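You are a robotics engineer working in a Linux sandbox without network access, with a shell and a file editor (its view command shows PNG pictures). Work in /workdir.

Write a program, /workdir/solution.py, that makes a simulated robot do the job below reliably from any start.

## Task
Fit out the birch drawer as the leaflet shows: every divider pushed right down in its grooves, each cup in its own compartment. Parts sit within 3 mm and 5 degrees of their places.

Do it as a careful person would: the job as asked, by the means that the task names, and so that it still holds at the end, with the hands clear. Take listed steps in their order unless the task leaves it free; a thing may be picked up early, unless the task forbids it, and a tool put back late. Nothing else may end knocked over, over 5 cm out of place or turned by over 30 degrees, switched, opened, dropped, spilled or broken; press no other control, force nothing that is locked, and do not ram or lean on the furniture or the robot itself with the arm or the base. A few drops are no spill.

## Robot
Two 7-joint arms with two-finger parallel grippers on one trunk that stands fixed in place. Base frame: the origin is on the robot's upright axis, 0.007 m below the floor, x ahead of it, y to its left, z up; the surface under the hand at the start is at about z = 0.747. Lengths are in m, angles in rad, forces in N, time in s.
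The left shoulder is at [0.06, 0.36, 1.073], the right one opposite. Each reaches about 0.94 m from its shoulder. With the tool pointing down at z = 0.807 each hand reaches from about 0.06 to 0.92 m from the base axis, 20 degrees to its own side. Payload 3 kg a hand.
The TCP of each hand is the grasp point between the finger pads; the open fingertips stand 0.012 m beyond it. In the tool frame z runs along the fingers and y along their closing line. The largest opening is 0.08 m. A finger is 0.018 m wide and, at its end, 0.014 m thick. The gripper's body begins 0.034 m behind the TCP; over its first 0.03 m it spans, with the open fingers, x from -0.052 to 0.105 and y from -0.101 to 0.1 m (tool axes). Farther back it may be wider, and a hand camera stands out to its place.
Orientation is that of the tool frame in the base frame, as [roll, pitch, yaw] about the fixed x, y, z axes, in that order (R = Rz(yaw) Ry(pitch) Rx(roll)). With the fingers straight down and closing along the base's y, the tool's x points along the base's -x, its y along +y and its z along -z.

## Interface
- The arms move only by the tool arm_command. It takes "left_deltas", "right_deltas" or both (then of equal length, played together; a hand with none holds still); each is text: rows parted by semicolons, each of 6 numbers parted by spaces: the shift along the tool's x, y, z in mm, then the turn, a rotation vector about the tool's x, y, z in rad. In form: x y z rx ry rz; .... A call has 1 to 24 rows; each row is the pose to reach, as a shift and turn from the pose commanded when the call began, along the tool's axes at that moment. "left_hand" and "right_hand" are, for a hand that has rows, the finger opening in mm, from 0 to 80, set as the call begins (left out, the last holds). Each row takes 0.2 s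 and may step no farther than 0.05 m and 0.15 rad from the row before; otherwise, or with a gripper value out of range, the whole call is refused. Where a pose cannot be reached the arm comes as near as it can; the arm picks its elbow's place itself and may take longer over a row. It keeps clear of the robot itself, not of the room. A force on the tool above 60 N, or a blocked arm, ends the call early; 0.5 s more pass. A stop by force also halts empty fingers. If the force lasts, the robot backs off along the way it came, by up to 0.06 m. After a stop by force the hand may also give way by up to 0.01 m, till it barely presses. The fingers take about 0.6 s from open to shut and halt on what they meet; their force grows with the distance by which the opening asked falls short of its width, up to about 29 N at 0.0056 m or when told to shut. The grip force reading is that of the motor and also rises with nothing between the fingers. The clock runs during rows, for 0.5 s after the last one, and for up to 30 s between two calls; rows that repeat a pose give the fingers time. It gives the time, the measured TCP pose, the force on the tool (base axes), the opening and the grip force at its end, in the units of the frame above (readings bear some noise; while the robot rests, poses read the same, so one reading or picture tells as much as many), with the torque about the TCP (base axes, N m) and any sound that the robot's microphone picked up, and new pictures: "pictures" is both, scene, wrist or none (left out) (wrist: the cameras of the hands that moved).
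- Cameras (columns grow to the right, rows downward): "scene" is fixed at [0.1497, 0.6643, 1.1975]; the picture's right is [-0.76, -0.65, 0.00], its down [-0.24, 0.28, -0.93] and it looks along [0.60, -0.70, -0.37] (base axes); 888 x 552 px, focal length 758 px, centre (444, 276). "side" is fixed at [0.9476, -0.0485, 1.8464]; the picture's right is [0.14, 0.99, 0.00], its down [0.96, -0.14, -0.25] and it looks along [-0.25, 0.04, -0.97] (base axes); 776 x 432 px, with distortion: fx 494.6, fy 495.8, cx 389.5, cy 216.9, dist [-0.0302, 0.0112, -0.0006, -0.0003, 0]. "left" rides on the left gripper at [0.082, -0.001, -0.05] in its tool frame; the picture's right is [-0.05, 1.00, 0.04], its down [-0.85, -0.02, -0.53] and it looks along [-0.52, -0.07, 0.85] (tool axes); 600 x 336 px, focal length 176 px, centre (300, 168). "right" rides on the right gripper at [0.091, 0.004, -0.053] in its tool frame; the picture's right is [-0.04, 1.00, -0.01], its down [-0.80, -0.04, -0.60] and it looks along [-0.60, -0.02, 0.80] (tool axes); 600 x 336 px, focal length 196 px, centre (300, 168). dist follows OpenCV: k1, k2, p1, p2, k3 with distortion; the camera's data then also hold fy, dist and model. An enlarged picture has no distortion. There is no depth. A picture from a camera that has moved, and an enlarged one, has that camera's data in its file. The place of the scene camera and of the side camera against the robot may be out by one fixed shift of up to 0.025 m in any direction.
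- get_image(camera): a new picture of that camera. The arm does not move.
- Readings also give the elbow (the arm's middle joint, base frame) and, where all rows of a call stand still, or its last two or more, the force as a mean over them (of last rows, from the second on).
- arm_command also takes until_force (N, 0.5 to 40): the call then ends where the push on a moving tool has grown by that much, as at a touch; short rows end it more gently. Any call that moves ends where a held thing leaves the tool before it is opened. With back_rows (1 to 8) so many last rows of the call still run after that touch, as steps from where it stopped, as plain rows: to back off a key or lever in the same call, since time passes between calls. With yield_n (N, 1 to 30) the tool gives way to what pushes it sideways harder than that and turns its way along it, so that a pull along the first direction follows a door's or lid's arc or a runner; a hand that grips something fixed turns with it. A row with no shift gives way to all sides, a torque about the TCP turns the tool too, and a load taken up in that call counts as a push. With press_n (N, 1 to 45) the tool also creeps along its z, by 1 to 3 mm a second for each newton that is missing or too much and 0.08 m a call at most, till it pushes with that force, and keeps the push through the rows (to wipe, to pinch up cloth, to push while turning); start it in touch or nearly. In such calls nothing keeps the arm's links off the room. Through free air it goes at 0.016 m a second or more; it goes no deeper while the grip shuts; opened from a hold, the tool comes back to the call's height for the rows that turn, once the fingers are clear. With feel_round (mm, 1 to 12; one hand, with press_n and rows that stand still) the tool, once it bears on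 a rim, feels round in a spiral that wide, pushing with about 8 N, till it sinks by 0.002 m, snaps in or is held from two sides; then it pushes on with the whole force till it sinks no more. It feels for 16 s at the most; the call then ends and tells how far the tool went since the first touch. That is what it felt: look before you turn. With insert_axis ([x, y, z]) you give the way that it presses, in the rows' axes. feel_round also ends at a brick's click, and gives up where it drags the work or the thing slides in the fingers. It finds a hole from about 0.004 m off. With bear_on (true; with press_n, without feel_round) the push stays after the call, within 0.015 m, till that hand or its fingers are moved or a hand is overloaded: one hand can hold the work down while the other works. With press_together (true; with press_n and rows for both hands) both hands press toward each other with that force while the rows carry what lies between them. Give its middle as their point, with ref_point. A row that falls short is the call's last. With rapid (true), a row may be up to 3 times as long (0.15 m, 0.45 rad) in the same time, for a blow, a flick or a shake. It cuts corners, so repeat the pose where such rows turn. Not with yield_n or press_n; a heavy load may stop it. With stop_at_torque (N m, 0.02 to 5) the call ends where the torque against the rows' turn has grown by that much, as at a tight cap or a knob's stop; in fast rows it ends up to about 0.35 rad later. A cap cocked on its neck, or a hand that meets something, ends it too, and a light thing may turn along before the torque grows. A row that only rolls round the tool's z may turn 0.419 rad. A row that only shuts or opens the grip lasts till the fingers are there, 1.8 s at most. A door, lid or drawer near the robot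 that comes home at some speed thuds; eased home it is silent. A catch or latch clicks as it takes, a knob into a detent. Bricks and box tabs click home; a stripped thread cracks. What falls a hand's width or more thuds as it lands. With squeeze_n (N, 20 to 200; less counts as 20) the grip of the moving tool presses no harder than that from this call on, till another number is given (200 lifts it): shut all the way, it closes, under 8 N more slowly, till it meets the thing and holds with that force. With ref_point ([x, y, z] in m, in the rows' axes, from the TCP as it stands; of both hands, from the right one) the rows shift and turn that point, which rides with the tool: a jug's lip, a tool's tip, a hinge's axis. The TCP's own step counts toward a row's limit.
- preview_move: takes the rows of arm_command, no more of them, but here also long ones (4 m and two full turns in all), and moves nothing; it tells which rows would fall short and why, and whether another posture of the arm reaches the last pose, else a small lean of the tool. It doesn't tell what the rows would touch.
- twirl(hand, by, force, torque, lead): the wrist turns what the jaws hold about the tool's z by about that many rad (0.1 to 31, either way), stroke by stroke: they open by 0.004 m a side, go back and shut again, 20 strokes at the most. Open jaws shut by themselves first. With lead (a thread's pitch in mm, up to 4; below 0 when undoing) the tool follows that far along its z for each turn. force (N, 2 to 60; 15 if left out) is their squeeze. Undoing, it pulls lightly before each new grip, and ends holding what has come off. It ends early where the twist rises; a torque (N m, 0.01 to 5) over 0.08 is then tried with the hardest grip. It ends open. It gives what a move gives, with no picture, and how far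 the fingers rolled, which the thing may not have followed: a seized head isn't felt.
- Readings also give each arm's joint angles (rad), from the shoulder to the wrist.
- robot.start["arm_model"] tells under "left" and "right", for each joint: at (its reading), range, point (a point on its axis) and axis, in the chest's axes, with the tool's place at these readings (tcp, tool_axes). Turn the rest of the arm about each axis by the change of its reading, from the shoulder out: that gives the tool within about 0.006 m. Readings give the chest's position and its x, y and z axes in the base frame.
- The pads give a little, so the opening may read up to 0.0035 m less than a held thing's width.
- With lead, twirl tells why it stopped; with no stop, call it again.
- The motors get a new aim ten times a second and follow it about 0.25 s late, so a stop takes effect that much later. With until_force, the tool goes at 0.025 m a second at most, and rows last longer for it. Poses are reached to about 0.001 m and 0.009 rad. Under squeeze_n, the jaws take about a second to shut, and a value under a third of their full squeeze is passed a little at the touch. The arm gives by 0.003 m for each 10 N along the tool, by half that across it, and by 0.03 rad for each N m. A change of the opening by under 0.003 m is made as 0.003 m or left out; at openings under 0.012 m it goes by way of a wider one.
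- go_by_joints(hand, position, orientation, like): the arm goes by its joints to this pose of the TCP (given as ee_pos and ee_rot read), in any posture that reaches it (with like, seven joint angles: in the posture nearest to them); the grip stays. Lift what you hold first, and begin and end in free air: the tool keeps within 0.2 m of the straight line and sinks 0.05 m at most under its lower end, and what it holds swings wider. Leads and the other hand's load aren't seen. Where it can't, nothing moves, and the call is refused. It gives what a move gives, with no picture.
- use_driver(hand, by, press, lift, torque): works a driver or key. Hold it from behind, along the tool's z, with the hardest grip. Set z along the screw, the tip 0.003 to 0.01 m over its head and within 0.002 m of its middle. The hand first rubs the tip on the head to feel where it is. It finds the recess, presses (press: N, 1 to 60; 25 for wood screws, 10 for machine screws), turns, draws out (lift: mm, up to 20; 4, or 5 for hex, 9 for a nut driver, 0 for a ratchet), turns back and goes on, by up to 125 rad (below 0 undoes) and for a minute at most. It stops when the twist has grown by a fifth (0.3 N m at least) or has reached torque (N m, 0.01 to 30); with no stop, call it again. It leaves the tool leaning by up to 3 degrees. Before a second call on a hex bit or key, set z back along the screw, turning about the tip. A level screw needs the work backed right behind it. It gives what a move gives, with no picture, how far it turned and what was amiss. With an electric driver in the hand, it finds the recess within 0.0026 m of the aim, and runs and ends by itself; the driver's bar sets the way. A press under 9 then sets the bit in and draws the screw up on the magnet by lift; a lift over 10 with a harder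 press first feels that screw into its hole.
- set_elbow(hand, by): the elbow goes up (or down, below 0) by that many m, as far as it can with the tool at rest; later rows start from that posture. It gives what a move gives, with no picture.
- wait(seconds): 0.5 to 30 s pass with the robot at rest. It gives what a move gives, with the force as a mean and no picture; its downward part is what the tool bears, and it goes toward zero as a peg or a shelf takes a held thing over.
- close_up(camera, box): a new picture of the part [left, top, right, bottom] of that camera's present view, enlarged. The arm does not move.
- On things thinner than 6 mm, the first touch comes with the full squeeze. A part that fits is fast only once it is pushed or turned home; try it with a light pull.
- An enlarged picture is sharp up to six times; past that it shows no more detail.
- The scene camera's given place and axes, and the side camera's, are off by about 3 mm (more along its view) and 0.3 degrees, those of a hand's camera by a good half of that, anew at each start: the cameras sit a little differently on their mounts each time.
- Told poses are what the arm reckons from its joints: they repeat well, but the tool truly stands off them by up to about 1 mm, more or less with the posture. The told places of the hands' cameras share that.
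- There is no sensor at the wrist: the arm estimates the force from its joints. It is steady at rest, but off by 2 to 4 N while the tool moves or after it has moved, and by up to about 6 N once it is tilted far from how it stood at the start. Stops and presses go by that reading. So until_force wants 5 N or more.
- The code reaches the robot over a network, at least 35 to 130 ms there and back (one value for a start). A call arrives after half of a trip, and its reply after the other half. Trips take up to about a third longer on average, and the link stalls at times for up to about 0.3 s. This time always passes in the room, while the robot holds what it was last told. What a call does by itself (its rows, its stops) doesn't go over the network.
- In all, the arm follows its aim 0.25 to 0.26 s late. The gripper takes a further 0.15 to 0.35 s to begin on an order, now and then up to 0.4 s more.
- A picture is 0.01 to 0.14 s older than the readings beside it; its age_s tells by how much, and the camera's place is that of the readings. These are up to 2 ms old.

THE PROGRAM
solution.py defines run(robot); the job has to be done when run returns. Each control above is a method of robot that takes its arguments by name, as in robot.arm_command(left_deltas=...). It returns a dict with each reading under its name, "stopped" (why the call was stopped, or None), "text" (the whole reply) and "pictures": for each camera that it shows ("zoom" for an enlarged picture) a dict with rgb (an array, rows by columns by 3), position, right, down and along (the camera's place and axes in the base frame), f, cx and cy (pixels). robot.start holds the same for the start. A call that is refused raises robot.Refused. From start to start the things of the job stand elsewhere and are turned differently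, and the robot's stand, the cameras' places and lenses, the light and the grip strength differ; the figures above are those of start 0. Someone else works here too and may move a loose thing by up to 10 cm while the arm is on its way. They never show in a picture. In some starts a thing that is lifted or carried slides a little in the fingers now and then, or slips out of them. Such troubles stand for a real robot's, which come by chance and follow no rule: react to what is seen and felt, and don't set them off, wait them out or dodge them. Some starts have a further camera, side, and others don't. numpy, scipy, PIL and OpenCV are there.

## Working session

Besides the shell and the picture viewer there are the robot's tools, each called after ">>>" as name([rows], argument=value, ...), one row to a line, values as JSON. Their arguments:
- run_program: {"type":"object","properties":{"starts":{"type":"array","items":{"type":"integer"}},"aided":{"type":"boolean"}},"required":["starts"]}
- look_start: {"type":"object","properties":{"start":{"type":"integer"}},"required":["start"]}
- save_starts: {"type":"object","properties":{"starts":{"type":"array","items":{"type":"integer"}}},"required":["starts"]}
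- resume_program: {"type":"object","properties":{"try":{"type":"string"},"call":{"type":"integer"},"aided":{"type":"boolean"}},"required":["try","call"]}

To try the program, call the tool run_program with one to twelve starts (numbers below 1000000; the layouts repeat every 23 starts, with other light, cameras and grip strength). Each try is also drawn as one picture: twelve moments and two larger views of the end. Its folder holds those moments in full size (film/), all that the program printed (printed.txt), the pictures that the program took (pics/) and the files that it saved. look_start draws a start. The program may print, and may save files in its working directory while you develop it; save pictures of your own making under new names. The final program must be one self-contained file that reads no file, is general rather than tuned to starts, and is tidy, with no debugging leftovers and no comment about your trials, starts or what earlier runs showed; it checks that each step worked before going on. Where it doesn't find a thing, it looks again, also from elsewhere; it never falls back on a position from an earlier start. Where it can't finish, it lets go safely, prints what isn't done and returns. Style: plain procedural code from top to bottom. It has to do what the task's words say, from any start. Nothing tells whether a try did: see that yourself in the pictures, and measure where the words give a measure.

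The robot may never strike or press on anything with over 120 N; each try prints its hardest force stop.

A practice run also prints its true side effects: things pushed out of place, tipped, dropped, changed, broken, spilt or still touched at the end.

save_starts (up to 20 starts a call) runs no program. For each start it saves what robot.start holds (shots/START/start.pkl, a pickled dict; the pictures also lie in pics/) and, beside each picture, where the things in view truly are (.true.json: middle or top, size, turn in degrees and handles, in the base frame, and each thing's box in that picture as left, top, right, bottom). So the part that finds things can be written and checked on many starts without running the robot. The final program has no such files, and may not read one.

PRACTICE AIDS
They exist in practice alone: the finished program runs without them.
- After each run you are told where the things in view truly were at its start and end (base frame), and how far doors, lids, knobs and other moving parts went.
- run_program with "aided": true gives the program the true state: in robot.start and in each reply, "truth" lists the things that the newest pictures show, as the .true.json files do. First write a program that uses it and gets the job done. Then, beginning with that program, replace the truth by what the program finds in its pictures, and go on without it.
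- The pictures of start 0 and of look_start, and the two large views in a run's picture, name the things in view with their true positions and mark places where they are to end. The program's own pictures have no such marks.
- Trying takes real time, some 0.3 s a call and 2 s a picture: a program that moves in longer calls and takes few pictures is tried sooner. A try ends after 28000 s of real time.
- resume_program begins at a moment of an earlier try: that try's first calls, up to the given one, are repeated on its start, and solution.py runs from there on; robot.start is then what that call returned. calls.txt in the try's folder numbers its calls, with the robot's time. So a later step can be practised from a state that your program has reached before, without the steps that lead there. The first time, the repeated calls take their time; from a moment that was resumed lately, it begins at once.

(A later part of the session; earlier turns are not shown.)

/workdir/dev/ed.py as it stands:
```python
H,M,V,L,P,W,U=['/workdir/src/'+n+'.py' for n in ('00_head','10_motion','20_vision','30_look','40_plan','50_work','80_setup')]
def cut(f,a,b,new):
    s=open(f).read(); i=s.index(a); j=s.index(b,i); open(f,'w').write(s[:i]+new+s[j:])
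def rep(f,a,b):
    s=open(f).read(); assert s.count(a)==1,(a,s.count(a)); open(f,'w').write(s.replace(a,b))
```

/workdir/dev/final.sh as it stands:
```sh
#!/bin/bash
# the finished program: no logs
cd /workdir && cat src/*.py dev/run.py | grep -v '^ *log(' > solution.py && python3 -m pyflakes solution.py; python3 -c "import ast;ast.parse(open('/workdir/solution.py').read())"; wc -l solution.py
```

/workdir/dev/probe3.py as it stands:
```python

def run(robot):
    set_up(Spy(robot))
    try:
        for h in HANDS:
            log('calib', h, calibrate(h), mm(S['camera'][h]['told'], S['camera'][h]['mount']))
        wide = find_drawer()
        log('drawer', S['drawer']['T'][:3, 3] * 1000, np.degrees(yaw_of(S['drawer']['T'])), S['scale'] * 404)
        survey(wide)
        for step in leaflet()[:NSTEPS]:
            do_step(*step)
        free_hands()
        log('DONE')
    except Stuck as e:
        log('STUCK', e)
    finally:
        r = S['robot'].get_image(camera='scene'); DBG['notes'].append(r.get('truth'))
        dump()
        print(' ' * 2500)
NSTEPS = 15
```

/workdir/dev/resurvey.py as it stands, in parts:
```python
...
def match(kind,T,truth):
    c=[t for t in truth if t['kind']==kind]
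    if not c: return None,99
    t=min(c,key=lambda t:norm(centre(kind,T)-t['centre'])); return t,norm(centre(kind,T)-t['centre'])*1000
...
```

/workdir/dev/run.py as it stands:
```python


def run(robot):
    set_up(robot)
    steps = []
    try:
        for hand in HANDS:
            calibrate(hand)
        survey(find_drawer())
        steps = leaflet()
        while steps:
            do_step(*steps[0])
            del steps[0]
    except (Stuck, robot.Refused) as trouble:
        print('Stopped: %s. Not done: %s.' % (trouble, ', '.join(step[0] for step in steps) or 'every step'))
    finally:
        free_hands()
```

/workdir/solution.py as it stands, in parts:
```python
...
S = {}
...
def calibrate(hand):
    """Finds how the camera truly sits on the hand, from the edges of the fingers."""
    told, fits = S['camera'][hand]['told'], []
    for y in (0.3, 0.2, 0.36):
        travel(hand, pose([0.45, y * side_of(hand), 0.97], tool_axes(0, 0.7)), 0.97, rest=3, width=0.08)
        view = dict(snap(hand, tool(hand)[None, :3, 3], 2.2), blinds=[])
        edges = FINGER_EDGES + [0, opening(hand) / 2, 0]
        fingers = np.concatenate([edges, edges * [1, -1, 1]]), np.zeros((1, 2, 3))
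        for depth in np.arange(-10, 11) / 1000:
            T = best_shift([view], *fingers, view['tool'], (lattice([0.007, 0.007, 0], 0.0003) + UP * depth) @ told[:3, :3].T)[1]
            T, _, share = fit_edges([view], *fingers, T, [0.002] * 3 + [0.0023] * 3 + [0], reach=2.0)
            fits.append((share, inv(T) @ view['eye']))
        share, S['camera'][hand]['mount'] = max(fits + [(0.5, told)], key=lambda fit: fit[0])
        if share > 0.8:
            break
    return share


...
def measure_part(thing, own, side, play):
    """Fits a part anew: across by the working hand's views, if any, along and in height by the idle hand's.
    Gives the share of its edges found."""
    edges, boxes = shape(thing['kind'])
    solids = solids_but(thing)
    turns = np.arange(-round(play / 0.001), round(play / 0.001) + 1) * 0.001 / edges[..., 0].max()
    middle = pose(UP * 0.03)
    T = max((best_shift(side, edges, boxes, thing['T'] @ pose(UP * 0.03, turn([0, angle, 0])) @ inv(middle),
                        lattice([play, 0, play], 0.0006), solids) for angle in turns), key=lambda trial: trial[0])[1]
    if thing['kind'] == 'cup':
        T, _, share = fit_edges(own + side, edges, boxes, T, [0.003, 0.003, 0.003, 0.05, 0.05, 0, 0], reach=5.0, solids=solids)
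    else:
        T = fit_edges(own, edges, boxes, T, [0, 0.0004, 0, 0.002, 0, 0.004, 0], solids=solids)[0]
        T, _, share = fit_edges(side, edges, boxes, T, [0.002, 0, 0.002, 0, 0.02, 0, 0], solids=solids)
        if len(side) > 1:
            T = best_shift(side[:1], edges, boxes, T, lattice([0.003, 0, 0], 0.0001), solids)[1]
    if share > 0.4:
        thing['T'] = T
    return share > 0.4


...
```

```bash
cd /workdir; cat > /tmp/e.py <<'E'
exec(open('/workdir/dev/ed.py').read())
rep(L,'''        if share > 0.8:
            break
    return share
''','''        log('calib', hand, share, mm(told, S['camera'][hand]['mount']))
        if share > 0.8:
            return
''')
rep(W,'''along and in height by the idle hand's.
    Gives the share of its edges found."""''','''along and in height by the idle hand's. True if it is seen."""''')
rep('/workdir/dev/probe3.py',"log('calib', h, calibrate(h), mm(S['camera'][h]['told'], S['camera'][h]['mount']))","calibrate(h)")
E
python3 /tmp/e.py; sed -i 's/ && python3 -m pyflakes solution.py;/;/' dev/final.sh; dev/final.sh
```

```text
1719 solution.py
```

>>> run_program(starts=[184,185,186,187,188,189])

```text
start 184: the program ran to its end; ended at 1136 s after 579 calls; force stops 0; side effects: none; picture: runs/045_start184/film.png
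truly, at the start (base frame, m): birch drawer middle [0.682, 0.013, 0.775], turned -88.0 degrees; long drawer rail middle [0.849, 0.002, 0.773], turned 94.0 degrees; grooved divider middle [0.73, 0.385, 0.773], turned -169.0 degrees; grooved divider middle [0.737, 0.344, 0.773], turned -169.0 degrees; grooved divider middle [0.745, 0.303, 0.773], turned -169.0 degrees; grooved divider middle [0.753, 0.262, 0.773], turned -169.0 degrees; short divider middle [0.554, -0.254, 0.773], turned -101.0 degrees; short divider middle [0.592, -0.262, 0.773], turned -101.0 degrees; short divider middle [0.63, -0.269, 0.773], turned -101.0 degrees; short divider middle [0.668, -0.276, 0.773], turned -101.0 degrees; short divider middle [0.706, -0.284, 0.773], turned -101.0 degrees; short divider middle [0.745, -0.291, 0.773], turned -101.0 degrees; short divider middle [0.783, -0.299, 0.773], turned -101.0 degrees; white organizer cup middle [0.654, -0.386, 0.776], turned -106.0 degrees; blue organizer cup middle [0.944, -0.442, 0.776], turned -52.0 degrees; red organizer cup middle [0.798, -0.437, 0.776], turned -105.0 degrees
truly, at the end (base frame, m): birch drawer middle [0.684, 0.013, 0.775], turned -88.0 degrees; long drawer rail middle [0.728, 0.014, 0.773], turned 92.0 degrees; grooved divider middle [0.646, 0.12, 0.773], turned -178.0 degrees; grooved divider middle [0.648, 0.048, 0.773], turned -178.0 degrees; grooved divider middle [0.65, -0.024, 0.773], turned -178.0 degrees; grooved divider middle [0.653, -0.096, 0.773], turned -178.0 degrees; short divider middle [0.76, 0.124, 0.773], turned 2.0 degrees; short divider middle [0.763, 0.052, 0.773], turned 2.0 degrees; short divider middle [0.764, -0.021, 0.773], turned -178.0 degrees; short divider middle [0.644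, 0.156, 0.773], turned -87.0 degrees; short divider middle [0.684, 0.086, 0.773], turned -88.0 degrees; short divider middle [0.615, -0.061, 0.773], turned -88.0 degrees; short divider middle [0.654, -0.133, 0.773], turned 91.0 degrees; white organizer cup middle [0.758, 0.161, 0.781], turned -30.0 degrees; blue organizer cup middle [0.761, 0.088, 0.781], turned -119.0 degrees; red organizer cup middle [0.764, 0.016, 0.781], turned 55.0 degrees
grooved divider: the arm could not go on; looking again.
cross divider: the part did not come up; looking again.

start 185: the program ran to its end; ended at 1015 s after 520 calls; force stops 0; side effects: none; picture: runs/045_start185/film.png
truly, at the start (base frame, m): birch drawer middle [0.692, -0.081, 0.772], turned -101.0 degrees; long drawer rail middle [0.9, -0.136, 0.77], turned 90.0 degrees; grooved divider middle [0.757, 0.333, 0.77], turned 165.0 degrees; grooved divider middle [0.745, 0.286, 0.77], turned 165.0 degrees; grooved divider middle [0.732, 0.239, 0.77], turned 165.0 degrees; grooved divider middle [0.719, 0.192, 0.77], turned 165.0 degrees; short divider middle [0.538, -0.353, 0.77], turned -100.0 degrees; short divider middle [0.585, -0.344, 0.77], turned -101.0 degrees; short divider middle [0.629, -0.353, 0.77], turned -101.0 degrees; short divider middle [0.674, -0.362, 0.77], turned -101.0 degrees; short divider middle [0.718, -0.371, 0.77], turned -101.0 degrees; short divider middle [0.759, -0.393, 0.77], turned -101.0 degrees; short divider middle [0.807, -0.389, 0.77], turned -101.0 degrees; white organizer cup middle [0.885, -0.509, 0.773], turned -124.0 degrees; blue organizer cup middle [0.756, -0.498, 0.773], turned -47.0 degrees; red organizer cup middle [0.638, -0.481,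 0.773], turned -141.0 degrees
truly, at the end (base frame, m): birch drawer middle [0.692, -0.081, 0.772], turned -101.0 degrees; long drawer rail middle [0.741, -0.091, 0.77], turned 79.0 degrees; grooved divider middle [0.626, -0.196, 0.77], turned 169.0 degrees; grooved divider middle [0.643, -0.114, 0.77], turned 169.0 degrees; grooved divider middle [0.659, -0.032, 0.77], turned 169.0 degrees; grooved divider middle [0.676, 0.051, 0.77], turned 169.0 degrees; short divider middle [0.808, 0.025, 0.77], turned -10.0 degrees; short divider middle [0.791, -0.058, 0.77], turned 169.0 degrees; short divider middle [0.775, -0.14, 0.77], turned 169.0 degrees; short divider middle [0.684, 0.092, 0.77], turned -101.0 degrees; short divider middle [0.71, 0.001, 0.77], turned -101.0 degrees; short divider middle [0.592, -0.146, 0.77], turned -101.0 degrees; short divider middle [0.618, -0.237, 0.77], turned -101.0 degrees; white organizer cup middle [0.816, 0.067, 0.779], turned -67.0 degrees; blue organizer cup middle [0.799, -0.018, 0.779], turned 20.0 degrees; red organizer cup middle [0.783, -0.1, 0.779], turned -87.0 degrees
cross divider: the arm could not go on; looking again.

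start 186: the program ran to its end; ended at 781 s after 412 calls; force stops 0; side effects: none; picture: runs/045_start186/film.png
truly, at the start (base frame, m): birch drawer middle [0.63, -0.035, 0.775], turned -91.0 degrees; long drawer rail middle [0.873, 0.006, 0.773], turned 88.0 degrees; grooved divider middle [0.705, 0.36, 0.773], turned 155.0 degrees; grooved divider middle [0.686, 0.319, 0.773], turned 155.0 degrees; grooved divider middle [0.668, 0.278, 0.773], turned -25.0 degrees; grooved divider middle [0.649, 0.237, 0.773], turned -25.0 degrees; short divider middle [0.551, -0.33, 0.773], turned -94.0 degrees; short divider middle [0.593, -0.333, 0.773], turned -94.0 degrees; short divider middle [0.634, -0.34, 0.773], turned -94.0 degrees; short divider middle [0.677, -0.338, 0.773], turned -94.0 degrees; short divider middle [0.719, -0.34, 0.773], turned -94.0 degrees; short divider middle [0.761, -0.337, 0.773], turned -94.0 degrees; short divider middle [0.803, -0.346, 0.773], turned -94.0 degrees; white organizer cup middle [0.648, -0.429, 0.775], turned -104.0 degrees; blue organizer cup middle [0.731, -0.498, 0.775], turned 107.0 degrees; red organizer cup middle [0.862, -0.449, 0.775], turned -101.0 degrees
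truly, at the end (base frame, m): birch drawer middle [0.631, -0.036, 0.775], turned -90.0 degrees; long drawer rail middle [0.678, -0.037, 0.773], turned 90.0 degrees; grooved divider middle [0.592, -0.153, 0.773], turned 180.0 degrees; grooved divider middle [0.593, -0.075, 0.773], turned 180.0 degrees; grooved divider middle [0.594, 0.003, 0.773], turned 0.0 degrees; grooved divider middle [0.594, 0.081, 0.773], turned 0.0 degrees; short divider middle [0.718, 0.08, 0.773], turned 180.0 degrees; short divider middle [0.718, 0.002, 0.773], turned 180.0 degrees; short divider middle [0.717, -0.076, 0.773], turned 180.0 degrees; short divider middle [0.594, 0.12, 0.773], turned -89.0 degrees; short divider middle [0.634, 0.042, 0.778], turned -90.0 degrees; short divider middle [0.552, -0.113, 0.773], turned -91.0 degrees; short divider middle [0.591, -0.191, 0.78], turned -91.0 degrees; white organizer cup middle [0.717, 0.119, 0.781], turned -42.0 degrees; blue organizer cup middle [0.718, 0.042, 0.781], turned 152.0 degrees; red organizer cup middle [0.717, -0.037, 0.781], turned 18.0 degrees

start 187: the program ran to its end; ended at 748 s after 378 calls; force stops 0; side effects: none; picture: runs/045_start187/film.png
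truly, at the start (base frame, m): birch drawer middle [0.667, -0.055, 0.765], turned 89.0 degrees; long drawer rail middle [0.86, 0.047, 0.763], turned 93.0 degrees; grooved divider middle [0.653, 0.315, 0.763], turned 178.0 degrees; grooved divider middle [0.652, 0.272, 0.763], turned 178.0 degrees; grooved divider middle [0.65, 0.228, 0.763], turned 178.0 degrees; grooved divider middle [0.649, 0.185, 0.763], turned 178.0 degrees; short divider middle [0.531, -0.316, 0.763], turned -92.0 degrees; short divider middle [0.573, -0.31, 0.763], turned -92.0 degrees; short divider middle [0.614, -0.303, 0.763], turned -92.0 degrees; short divider middle [0.654, -0.313, 0.763], turned -92.0 degrees; short divider middle [0.694, -0.315, 0.763], turned -92.0 degrees; short divider middle [0.735, -0.322, 0.763], turned -91.0 degrees; short divider middle [0.775, -0.318, 0.763], turned -92.0 degrees; white organizer cup middle [0.765, -0.447, 0.766], turned -123.0 degrees; blue organizer cup middle [0.891, -0.329, 0.766], turned 24.0 degrees; red organizer cup middle [0.604, -0.437, 0.766], turned -91.0 degrees
truly, at the end (base frame, m): birch drawer middle [0.668, -0.055, 0.765], turned 89.0 degrees; long drawer rail middle [0.622, -0.054, 0.763], turned 89.0 degrees; grooved divider middle [0.708, 0.057, 0.763], turned 179.0 degrees; grooved divider middle [0.707, -0.018, 0.763], turned 179.0 degrees; grooved divider middle [0.705, -0.093, 0.763], turned 179.0 degrees; grooved divider middle [0.704, -0.168, 0.763], turned 179.0 degrees; short divider middle [0.583, -0.166, 0.763], turned 179.0 degrees; short divider middle [0.584, -0.091, 0.763], turned 179.0 degrees; short divider middle [0.585, -0.016, 0.763], turned 179.0 degrees; short divider middle [0.703, -0.206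, 0.763], turned -92.0 degrees; short divider middle [0.666, -0.129, 0.763], turned -91.0 degrees; short divider middle [0.746, 0.02, 0.763], turned -91.0 degrees; short divider middle [0.708, 0.096, 0.763], turned -90.0 degrees; white organizer cup middle [0.582, -0.204, 0.771], turned -108.0 degrees; blue organizer cup middle [0.584, -0.128, 0.771], turned 94.0 degrees; red organizer cup middle [0.585, -0.053, 0.771], turned -61.0 degrees

start 188: the program ran to its end; ended at 978 s after 503 calls; force stops 0; side effects: none; picture: runs/045_start188/film.png
truly, at the start (base frame, m): birch drawer middle [0.668, -0.221, 0.768], turned -94.0 degrees; long drawer rail middle [0.856, -0.26, 0.766], turned 81.0 degrees; grooved divider middle [0.848, 0.181, 0.766], turned 154.0 degrees; grooved divider middle [0.829, 0.14, 0.766], turned 154.0 degrees; grooved divider middle [0.816, 0.097, 0.766], turned 155.0 degrees; grooved divider middle [0.79, 0.059, 0.766], turned 154.0 degrees; short divider middle [0.536, -0.476, 0.766], turned -104.0 degrees; short divider middle [0.578, -0.479, 0.766], turned -102.0 degrees; short divider middle [0.617, -0.496, 0.766], turned -104.0 degrees; short divider middle [0.658, -0.507, 0.766], turned -104.0 degrees; short divider middle [0.699, -0.517, 0.766], turned -104.0 degrees; short divider middle [0.739, -0.528, 0.766], turned -104.0 degrees; short divider middle [0.779, -0.541, 0.766], turned -106.0 degrees; white organizer cup middle [0.842, -0.599, 0.769], turned -78.0 degrees; blue organizer cup middle [0.646, -0.656, 0.769], turned -162.0 degrees; red organizer cup middle [0.516, -0.569, 0.769], turned -23.0 degrees
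truly, at the end (base frame, m): birch drawer middle [0.663, -0.22, 0.768], turned -95.0 degrees; long drawer rail middle [0.71, -0.223, 0.766], turned 85.0 degrees; grooved divider middle [0.616, -0.333, 0.766], turned -4.0 degrees; grooved divider middle [0.622, -0.255, 0.766], turned -4.0 degrees; grooved divider middle [0.629, -0.177, 0.766], turned 176.0 degrees; grooved divider middle [0.635, -0.099, 0.766], turned 176.0 degrees; short divider middle [0.758, -0.11, 0.766], turned 175.0 degrees; short divider middle [0.752, -0.187, 0.766], turned 175.0 degrees; short divider middle [0.745, -0.265, 0.766], turned 175.0 degrees; short divider middle [0.638, -0.061, 0.766], turned -94.0 degrees; short divider middle [0.672, -0.14, 0.766], turned -95.0 degrees; short divider middle [0.579, -0.29, 0.766], turned -95.0 degrees; short divider middle [0.612, -0.372, 0.766], turned -96.0 degrees; white organizer cup middle [0.761, -0.07, 0.775], turned 39.0 degrees; blue organizer cup middle [0.754, -0.149, 0.775], turned -92.0 degrees; red organizer cup middle [0.75, -0.227, 0.775], turned 19.0 degrees
red cup: the fingers missed the part; looking again.

start 189: the program ran to its end; ended at 1997 s after 1059 calls; force stops 5, the hardest at 133 N; side effects: none; picture: runs/045_start189/film.png
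truly, at the start (base frame, m): birch drawer middle [0.7, -0.107, 0.773], turned -95.0 degrees; long drawer rail middle [0.871, -0.131, 0.771], turned 88.0 degrees; grooved divider middle [0.792, 0.325, 0.771], turned 156.0 degrees; grooved divider middle [0.782, 0.284, 0.771], turned 156.0 degrees; grooved divider middle [0.764, 0.246, 0.771], turned 156.0 degrees; grooved divider middle [0.747, 0.207, 0.771], turned 156.0 degrees; short divider middle [0.578, -0.351, 0.771], turned -95.0 degrees; short divider middle [0.617, -0.355, 0.771], turned -95.0 degrees; short divider middle [0.657, -0.369, 0.771], turned -95.0 degrees; short divider middle [0.696, -0.362, 0.771], turned -95.0 degrees; short divider middle [0.735, -0.365, 0.771], turned -95.0 degrees; short divider middle [0.774, -0.369, 0.771], turned -95.0 degrees; short divider middle [0.813, -0.373, 0.771], turned -95.0 degrees; white organizer cup middle [0.568, -0.466, 0.773], turned -83.0 degrees; blue organizer cup middle [0.85, -0.571, 0.773], turned -155.0 degrees; red organizer cup middle [0.741, -0.49, 0.773], turned -115.0 degrees
truly, at the end (base frame, m): birch drawer middle [0.7, -0.107, 0.773], turned -95.0 degrees; long drawer rail middle [0.744, -0.111, 0.771], turned 85.0 degrees; grooved divider middle [0.662, -0.14, 0.771], turned 175.0 degrees; grooved divider middle [0.655, -0.213, 0.771], turned -5.0 degrees; grooved divider middle [0.668, -0.067, 0.771], turned 175.0 degrees; grooved divider middle [0.675, 0.006, 0.771], turned 175.0 degrees; short divider middle [0.784, -0.078, 0.771], turned 175.0 degrees; short divider middle [0.777, -0.151, 0.771], turned 175.0 degrees; short divider middle [0.678, 0.042, 0.771], turned -94.0 degrees; short divider middle [0.709, -0.034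, 0.771], turned -95.0 degrees; short divider middle [0.621, -0.172, 0.771], turned -95.0 degrees; short divider middle [0.651, -0.248, 0.771], turned -97.0 degrees; short divider middle [0.791, -0.005, 0.771], turned 175.0 degrees; white organizer cup middle [0.793, 0.03, 0.779], turned -79.0 degrees; blue organizer cup middle [0.797, -0.623, 0.771], turned 154.0 degrees; red organizer cup middle [0.741, -0.49, 0.773], turned -115.0 degrees
grooved divider: the arm could not go on; looking again.
white cup: the fingers missed the part; looking again.
blue cup: the arm could not go on; looking again.
blue cup: it is not seen; looking again.
blue cup: the arm could not go on; looking again.
blue cup: the arm could not go on; looking again.
blue cup: the arm could not go on; looking again.
blue cup: the arm could not go on; looking again.
blue cup: the arm could not go on; looking again.
Stopped: the blue cup could not be fitted. Not done: blue cup, red cup.
```

View /workdir/runs/045_start189/film.png

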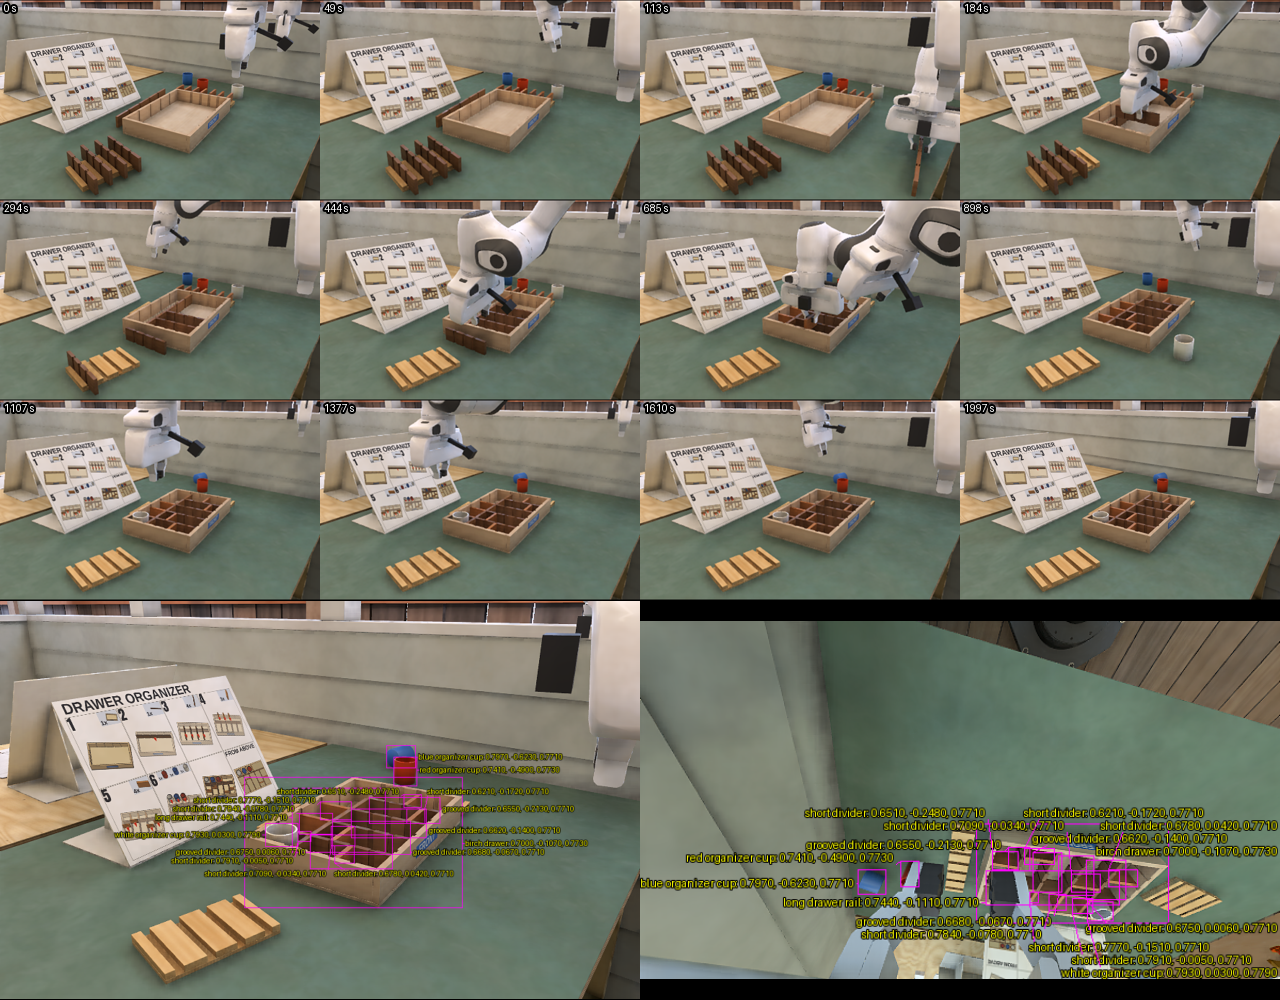

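```bash
cd /workdir; ls runs/045_start186 runs/045_start186/pics | head -20; ls runs/045_start186/pics | wc -l; head -c 1500 runs/045_start186/calls.txt; cat dev/p.sh dev/q.sh dev/r.sh dev/ev.sh dev/rb.sh dev/probe9.py
```

```text
runs/045_start186:
calls.txt
film
film.png
pics
printed.txt
solution.py

runs/045_start186/pics:
000_left.json
000_left.png
000_right.json
000_right.png
000_scene.json
000_scene.png
000_side.json
000_side.png
002_zoom.json
002_zoom.png
005_zoom.json
196
1 2.8 s arm_command
2 2.8 s close_up
3 5.9 s arm_command
4 5.9 s close_up
5 8.3 s arm_command
6 11.5 s arm_command
7 11.5 s get_image
8 18.4 s arm_command
9 18.5 s get_image
10 21.1 s arm_command
11 21.1 s close_up
12 23.5 s arm_command
13 23.5 s close_up
14 25.7 s arm_command
15 25.7 s close_up
16 28.2 s arm_command
17 28.3 s close_up
18 30.5 s arm_command
19 30.5 s close_up
20 32.7 s arm_command
21 32.7 s close_up
22 34.5 s arm_command
23 37.0 s arm_command
24 37.0 s close_up
25 39.4 s arm_command
26 39.5 s close_up
27 41.6 s arm_command
28 41.6 s close_up
29 44.2 s arm_command
30 44.3 s close_up
31 46.2 s arm_command
32 46.3 s close_up
33 48.4 s arm_command
34 48.5 s close_up
35 50.2 s arm_command
36 53.4 s arm_command
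37 53.4 s close_up
38 85.5 s arm_command
39 88.1 s arm_command
40 88.1 s close_up
41 91.9 s arm_command
42 93.9 s arm_command
43 95.4 s arm_command
44 98.0 s arm_command
45 99.9 s arm_command
46 101.5 s arm_command
47 103.4 s arm_command
48 105.4 s arm_command
49 107.1 s arm_command
50 109.5 s arm_command
51 109.5 s close_up
52 113.3 s arm_command
53 115.2 s arm_command
54 116.8 s arm_command
55 119.5 s arm_command
56 122.1 s arm_command
57 122.1 s get_image
58 122.3 s close_up
59 122.3 s close_up
60 123.7 s arm_command
61 128.8 s arm_command
62 132.6 s arm_command
63 132.6 s close_up
64 132.7 s close_up
65 136.3 s arm_command
66 137.4 s arm_command
67 138.3 s arm_command
68 140.1 s arm_command
69 141.6 s arm_command
70 141.7 s close_up
71 141.7 s close_up
7#!/bin/bash
grep -v "^ *$" /workdir/runs/$1/printed.txt | sed 's/  */ /g; s/\[ /[/g; s/the force on the tool changed by as much as was asked.*/FORCE/' | cut -c1-${W:-170}
#!/bin/bash
W=${W:-200} /workdir/dev/p.sh $1 | grep -v -E "\] (found (gr|sh|cup|rail).* 0 (\[.*\]|None)$|elbow|colours|register|part|seat|A |B |D |D2|drawer|depth|follow)|REPLY None hardest" | sed 's/the commanded pose is now the measured one//g; s/ | stopped in.*//'
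#!/bin/bash
# recovery story of all starts of a run
for r in /workdir/runs/$1*; do n=$(basename $r); echo "== $n"; W=400 /workdir/dev/q.sh $n | grep -E "DROP|SETBACK|found|relay|pull|drag|looking again|STUCK|DONE|MISSED|Error|Traceback|may not" | grep -v "could not go on" | sed -E "s/\('birch drawer'[^)]*\),? ?//; s/(long drawer| divider|organizer |; looking again.)//g" | cut -c1-${W:-130} | head -${N:-24}; done
#!/bin/bash
for r in /workdir/runs/$1_*; do n=$(basename $r); echo "== $n"; W=${W:-150} /workdir/dev/p.sh $n | grep -v -E "FORCE|REPLY None hardest" | grep -E "\] (STUCK|MISSED|REPLY|pull|DONE)|looking again|may not|Error|Traceback|Not done" | sed 's/the commanded pose is now the measured one//; s/out of reach, approached as far as the arm can//' | head -${N:-14}; done
#!/bin/bash
# rb.sh RUN CALL probe : build with the state saved at that call's view
cd /workdir && python3 - "$1" "$2" <<'P'
import sys,pickle,base64,zlib
d=pickle.load(open('/workdir/runs/%s/data.pkl'%sys.argv[1],'rb'))
v=[v for v in d['views'] if v['call']<=int(sys.argv[2])][-1]; print('state from',v['call'],v['by'])
open('/workdir/dev/state.py','w').write('''
import base64, zlib
STATE=%r
def restore(robot):
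    S.update(pickle.loads(zlib.decompress(base64.b64decode(STATE)))); S.update(robot=Spy(robot), reading=robot.start); DBG['calls']=%s
    for h in HANDS:
        if norm(gap(S['aim'][h], tool(h))[0]) > 0.005: S['aim'][h], S['trust'][h] = tool(h), 0
'''%(base64.b64encode(zlib.compress(pickle.dumps(dict(v['state'],typical={k:(x*(x>0.001)).astype('float16').astype('float32') for k,x in v['state']['typical'].items()})))),sys.argv[2]))
P
cat dev/state.py $3 > /tmp/probe.py; dev/build.sh /tmp/probe.py

def run(robot):
    restore(robot)
    S.setdefault('home', S['drawer']['T'][:3, 3]); S['failed'] = []; S['dragged'] = []
    for t in S['things']: t.pop('held', None)
    try:
        n = len(fitted())
        free_hands()
        survey()
        for step in leaflet()[n:n + NSTEPS]:
            do_step(*step)
        free_hands()
        log('DONE')
    except Stuck as e:
        log('STUCK', e)
    finally:
        dump()
        print(' ' * 2500)
NSTEPS = 1
```

```bash
cd /workdir; awk '$1>=215 && $1<=345 {printf "%s:%s:%s ", $1,$2,substr($4,1,1)}' runs/045_start186/calls.txt; echo; ls runs/045_start186/pics/*.png | xargs -n1 basename | tr '\n' ' ' | tail -c 700; cat dev/mont.py; cat dev/lib.py
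```

```text
215:411.9:a 216:414.7:a 217:414.7:g 218:414.9:c 219:416.2:a 220:421.3:a 221:425.1:a 222:425.1:c 223:428.1:a 224:430.1:a 225:431.8:a 226:432.9:a 227:434.3:a 228:436.6:a 229:438.2:a 230:438.2:c 231:440.7:a 232:442.9:a 233:445.3:a 234:447.9:a 235:447.9:c 236:451.7:a 237:453.8:a 238:455.4:a 239:457.7:a 240:459.9:a 241:462.0:a 242:464.8:a 243:464.8:g 244:465.0:c 245:466.2:a 246:471.3:a 247:475.1:a 248:475.1:c 249:478.1:a 250:479.2:a 251:480.2:a 252:481.9:a 253:483.4:a 254:483.5:c 255:485.9:a 256:488.1:a 257:490.4:a 258:492.9:a 259:493.0:c 260:496.8:a 261:498.9:a 262:500.4:a 263:502.8:a 264:505.1:a 265:508.4:a 266:508.5:g 267:508.6:c 268:510.7:a 269:515.9:a 270:519.6:a 271:519.7:c 272:522.8:a 273:523.9:a 274:524.8:a 275:526.6:a 276:528.1:a 277:528.1:c 278:529.8:s 279:532.5:a 280:535.6:a 281:538.3:a 282:538.3:c 283:542.1:a 284:544.1:a 285:545.6:a 286:548.5:a 287:551.1:a 288:551.1:g 289:551.3:c 290:552.5:a 291:557.7:a 292:561.4:a 293:561.5:c 294:563.1:a 295:565.2:a 296:566.8:a 297:568.3:a 298:569.6:a 299:571.2:a 300:572.5:a 301:573.6:a 302:575.0:a 303:577.4:a 304:578.9:a 305:578.9:c 306:581.2:a 307:584.8:a 308:584.8:c 309:588.6:a 310:590.6:a 311:592.1:a 312:594.8:a 313:598.0:a 314:598.0:g 315:598.2:c 316:600.7:a 317:605.9:a 318:609.6:a 319:609.6:c 320:611.4:a 321:613.5:a 322:615.2:a 323:617.0:a 324:618.3:a 325:619.5:a 326:620.8:a 327:623.2:a 328:624.7:a 329:624.7:c 330:626.6:g 331:629.1:a 332:632.1:a 333:632.1:c 334:635.9:a 335:637.8:a 336:639.4:a 337:641.7:a 338:642.8:s 339:646.1:a 340:646.1:g 341:646.3:c 342:647.5:a 343:652.7:a 344:656.4:a 345:656.4:c 
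5_zoom.png 184_left.png 185_zoom.png 190_zoom.png 199_zoom.png 210_zoom.png 218_zoom.png 227_right.png 228_zoom.png 232_zoom.png 239_zoom.png 244_zoom.png 253_right.png 254_zoom.png 258_zoom.png 267_zoom.png 272_zoom.png 281_right.png 282_zoom.png 286_zoom.png 293_zoom.png 298_zoom.png 306_right.png 307_zoom.png 311_zoom.png 317_zoom.png 323_zoom.png 329_right.png 330_zoom.png 335_zoom.png 347_zoom.png 350_zoom.png 357_right.png 358_zoom.png 362_zoom.png 373_zoom.png 377_zoom.png 384_right.png 385_zoom.png 389_zoom.png 399_zoom.png 403_zoom.png 410_right.png 411_zoom.png 417_right.png 421_zoom.png 428_right.png 429_zoom.png 434_right.png 440_zoom.png 449_right.png 450_zoom.png 455_right.png import sys,cv2,numpy as np
def mont(files,out,cols=3,scale=1.0):
    ims=[cv2.imread(f) if isinstance(f,str) else f for f in files]
    ims=[cv2.resize(i,None,fx=scale,fy=scale,interpolation=cv2.INTER_AREA if scale<1 else cv2.INTER_CUBIC) for i in ims]
    h=max(i.shape[0] for i in ims);w=max(i.shape[1] for i in ims)
    rows=(len(ims)+cols-1)//cols
    M=np.zeros((rows*h,cols*w,3),np.uint8)
    for k,i in enumerate(ims):
        r,c=divmod(k,cols)
        M[r*h:r*h+i.shape[0],c*w:c*w+i.shape[1]]=i
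    cv2.imwrite(out,M)
if __name__=='__main__':
    mont(sys.argv[4:],sys.argv[1],int(sys.argv[2]),float(sys.argv[3]))
import glob,pickle,sys,time
sys.path.insert(0,'/workdir/dev')
from mont import mont
for f in sorted(glob.glob('/workdir/src/*.py')): exec(compile(open(f).read(),f,'exec'))
np.set_printoptions(precision=4,suppress=True,linewidth=160)
def mkview(p):
    im=p['rgb'].astype(np.float32)
    return dict(image=im,smooth=cv2.GaussianBlur(im,(0,0),0.6),eye=eye_of(p),f=p['f'],centre=np.array([p['cx'],p['cy']]),tool=p['tool'],blinds=[(p['tool'],hand_boxes(p['width']))],hand=p['hand'],tag=p.get('tag'),width=p['width'])
def sets():
    for f in sorted(glob.glob('/workdir/runs/00[67]_start*/data.pkl')):
        d=pickle.load(open(f,'rb')); d['views']=[mkview(p) for p in d['pics']]; d['name']=f.split('/')[-2]; yield d
def draw(view,items,k=2,solids=()):
    im=cv2.resize(view['image'].astype(np.uint8),None,fx=k,fy=k,interpolation=cv2.INTER_CUBIC)[:,:,::-1].copy()
    for edges,boxes,T in items:
        p,_=visible_marks(view,edges,T,list(solids)+[(T2,b) for _,b,T2 in items])
        if len(p)==0: continue
        for u,v in (project(view,carry(T,p))+0.5)*k-0.5:
            cv2.circle(im,(int(round(u)),int(round(v))),1 if k>1.5 else 0,(255,0,255),-1)
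    return im
def item(kind,T,s): return SHAPES[kind]['edges']*s,SHAPES[kind]['boxes']*s,T
def top_outline(kind,s):
    e=SHAPES[kind]['edges']; return e[(e[:,:,2]>e[:,:,2].max()-1e-6).all(1)]*s
def log(*a): print(*a)
def mm(A,B):
    a,b=gap(A,B); return np.r_[a,b]*1000
def loadrun(name):
    d=pickle.load(open(glob.glob(f'/workdir/runs/{name}/data.pkl')[0],'rb'))
    return d
def V(v,state=True):
    v=dict(v); im=cv2.imdecode(v['png'],1).astype(np.float32)
    v.update(image=im,smooth=cv2.GaussianBlur(im,(0,0),0.6),field=edge_field(im),unclaimed=np.ones(im.shape[:2],np.float32))
    if state: S.update(pickle.loads(pickle.dumps(v['state'])))
    return v
def bgr(v): return cv2.imdecode(v['png'],1)[:,:,::-1].copy()
def at_call(d,*calls): return [v for c in calls for v in d['views'] if v['call']==c]
```

```bash
cd /workdir/runs/045_start186/pics; python3 /workdir/dev/mont.py /workdir/dev/a.png 2 1 335_zoom.png 347_zoom.png 362_zoom.png 373_zoom.png 389_zoom.png 399_zoom.png
```

```text
(no output)
```

View /workdir/dev/a.png

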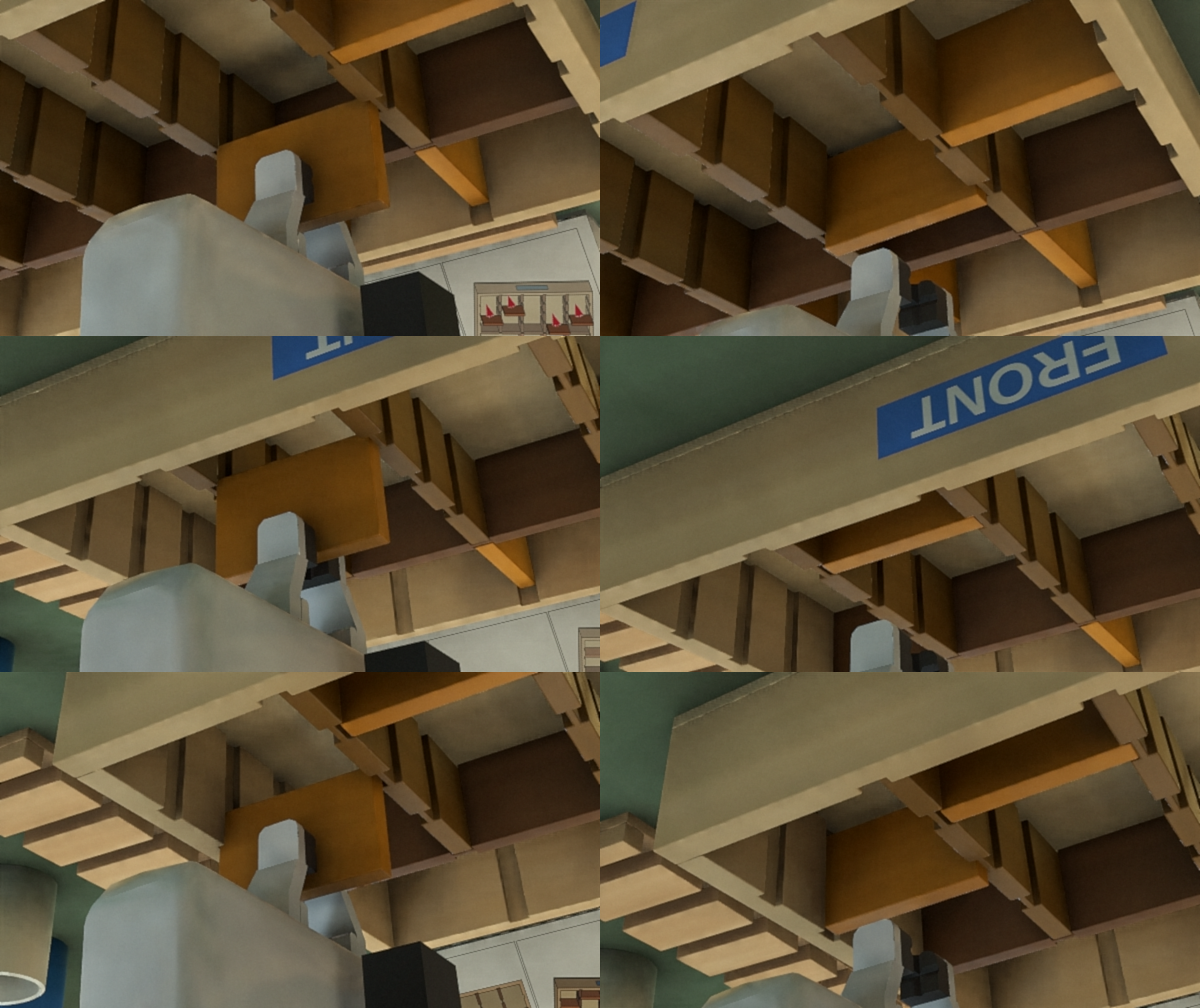

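```bash
cd /workdir; for r in runs/03[3-9]* runs/04[0-4]*; do python3 - $r <<'E'
import re,sys
t=open(sys.argv[1]+'/printed.txt').read()
out=[];cur=None
for l in t.split('\n'):
    m=re.match(r'\[\d+\] (\w+).* direct',l)
    if m: cur=[m.group(1)]; out.append(cur)
    m=re.search(r'pushed (\d+) \[(.*?)\] \[(.*?)\]',l)
    if m and cur: cur.append('z%.1f/%.0fN'%(float(m.group(2).split()[2]),float(m.group(3).replace(',',' ').split()[2])))
    m=re.search(r'proud \[(.*?)\]',l)
    if m and cur: cur.append('(%s)'%','.join('%.0f'%float(x) for x in m.group(1).split()))
o=[' '.join(c) for c in out if len(c)>3]
if o: print(sys.argv[1][5:],len(out),' | '.join(o)[:700])
E
done
```

```text
036_start119 15 grooved z-2.9/53N (0,8) z-3.0/52N (0,-0) | grooved z-0.5/47N (0,2) z-0.7/53N (0,0)
036_start120 16 grooved z-1.3/42N (0,5) z-2.2/52N (0,0)
036_start121 15 grooved z-2.2/51N (0,7) z-3.4/52N (0,-0)
036_start123 17 grooved z-0.3/17N (2,0) z-2.7/48N (1,-0)
036_start126 20 grooved z4.0/35N (0,11) z-5.0/50N (0,-0) | grooved z-0.3/38N (1,11) z-4.5/50N (1,0) | grooved z1.3/40N (0,8) z-3.8/51N (0,-0) | back z-1.1/24N (5,-1) z-3.9/50N (-2,-0) | cross z-3.9/1N (40,22) z8.4/36N (2,8) z-3.1/50N (2,-1) z-1.1/52N (-1,-1)
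042_start139 13 grooved z4.1/43N (0,5) z-1.6/48N (0,0) | cross z-0.9/39N (-0,3) z-2.7/48N (-0,-0)
044_start162 6 grooved z-3.6/51N (0,11) z-4.3/51N (0,0) | grooved z-3.1/49N (1,9) z-1.6/50N (1,0)
```

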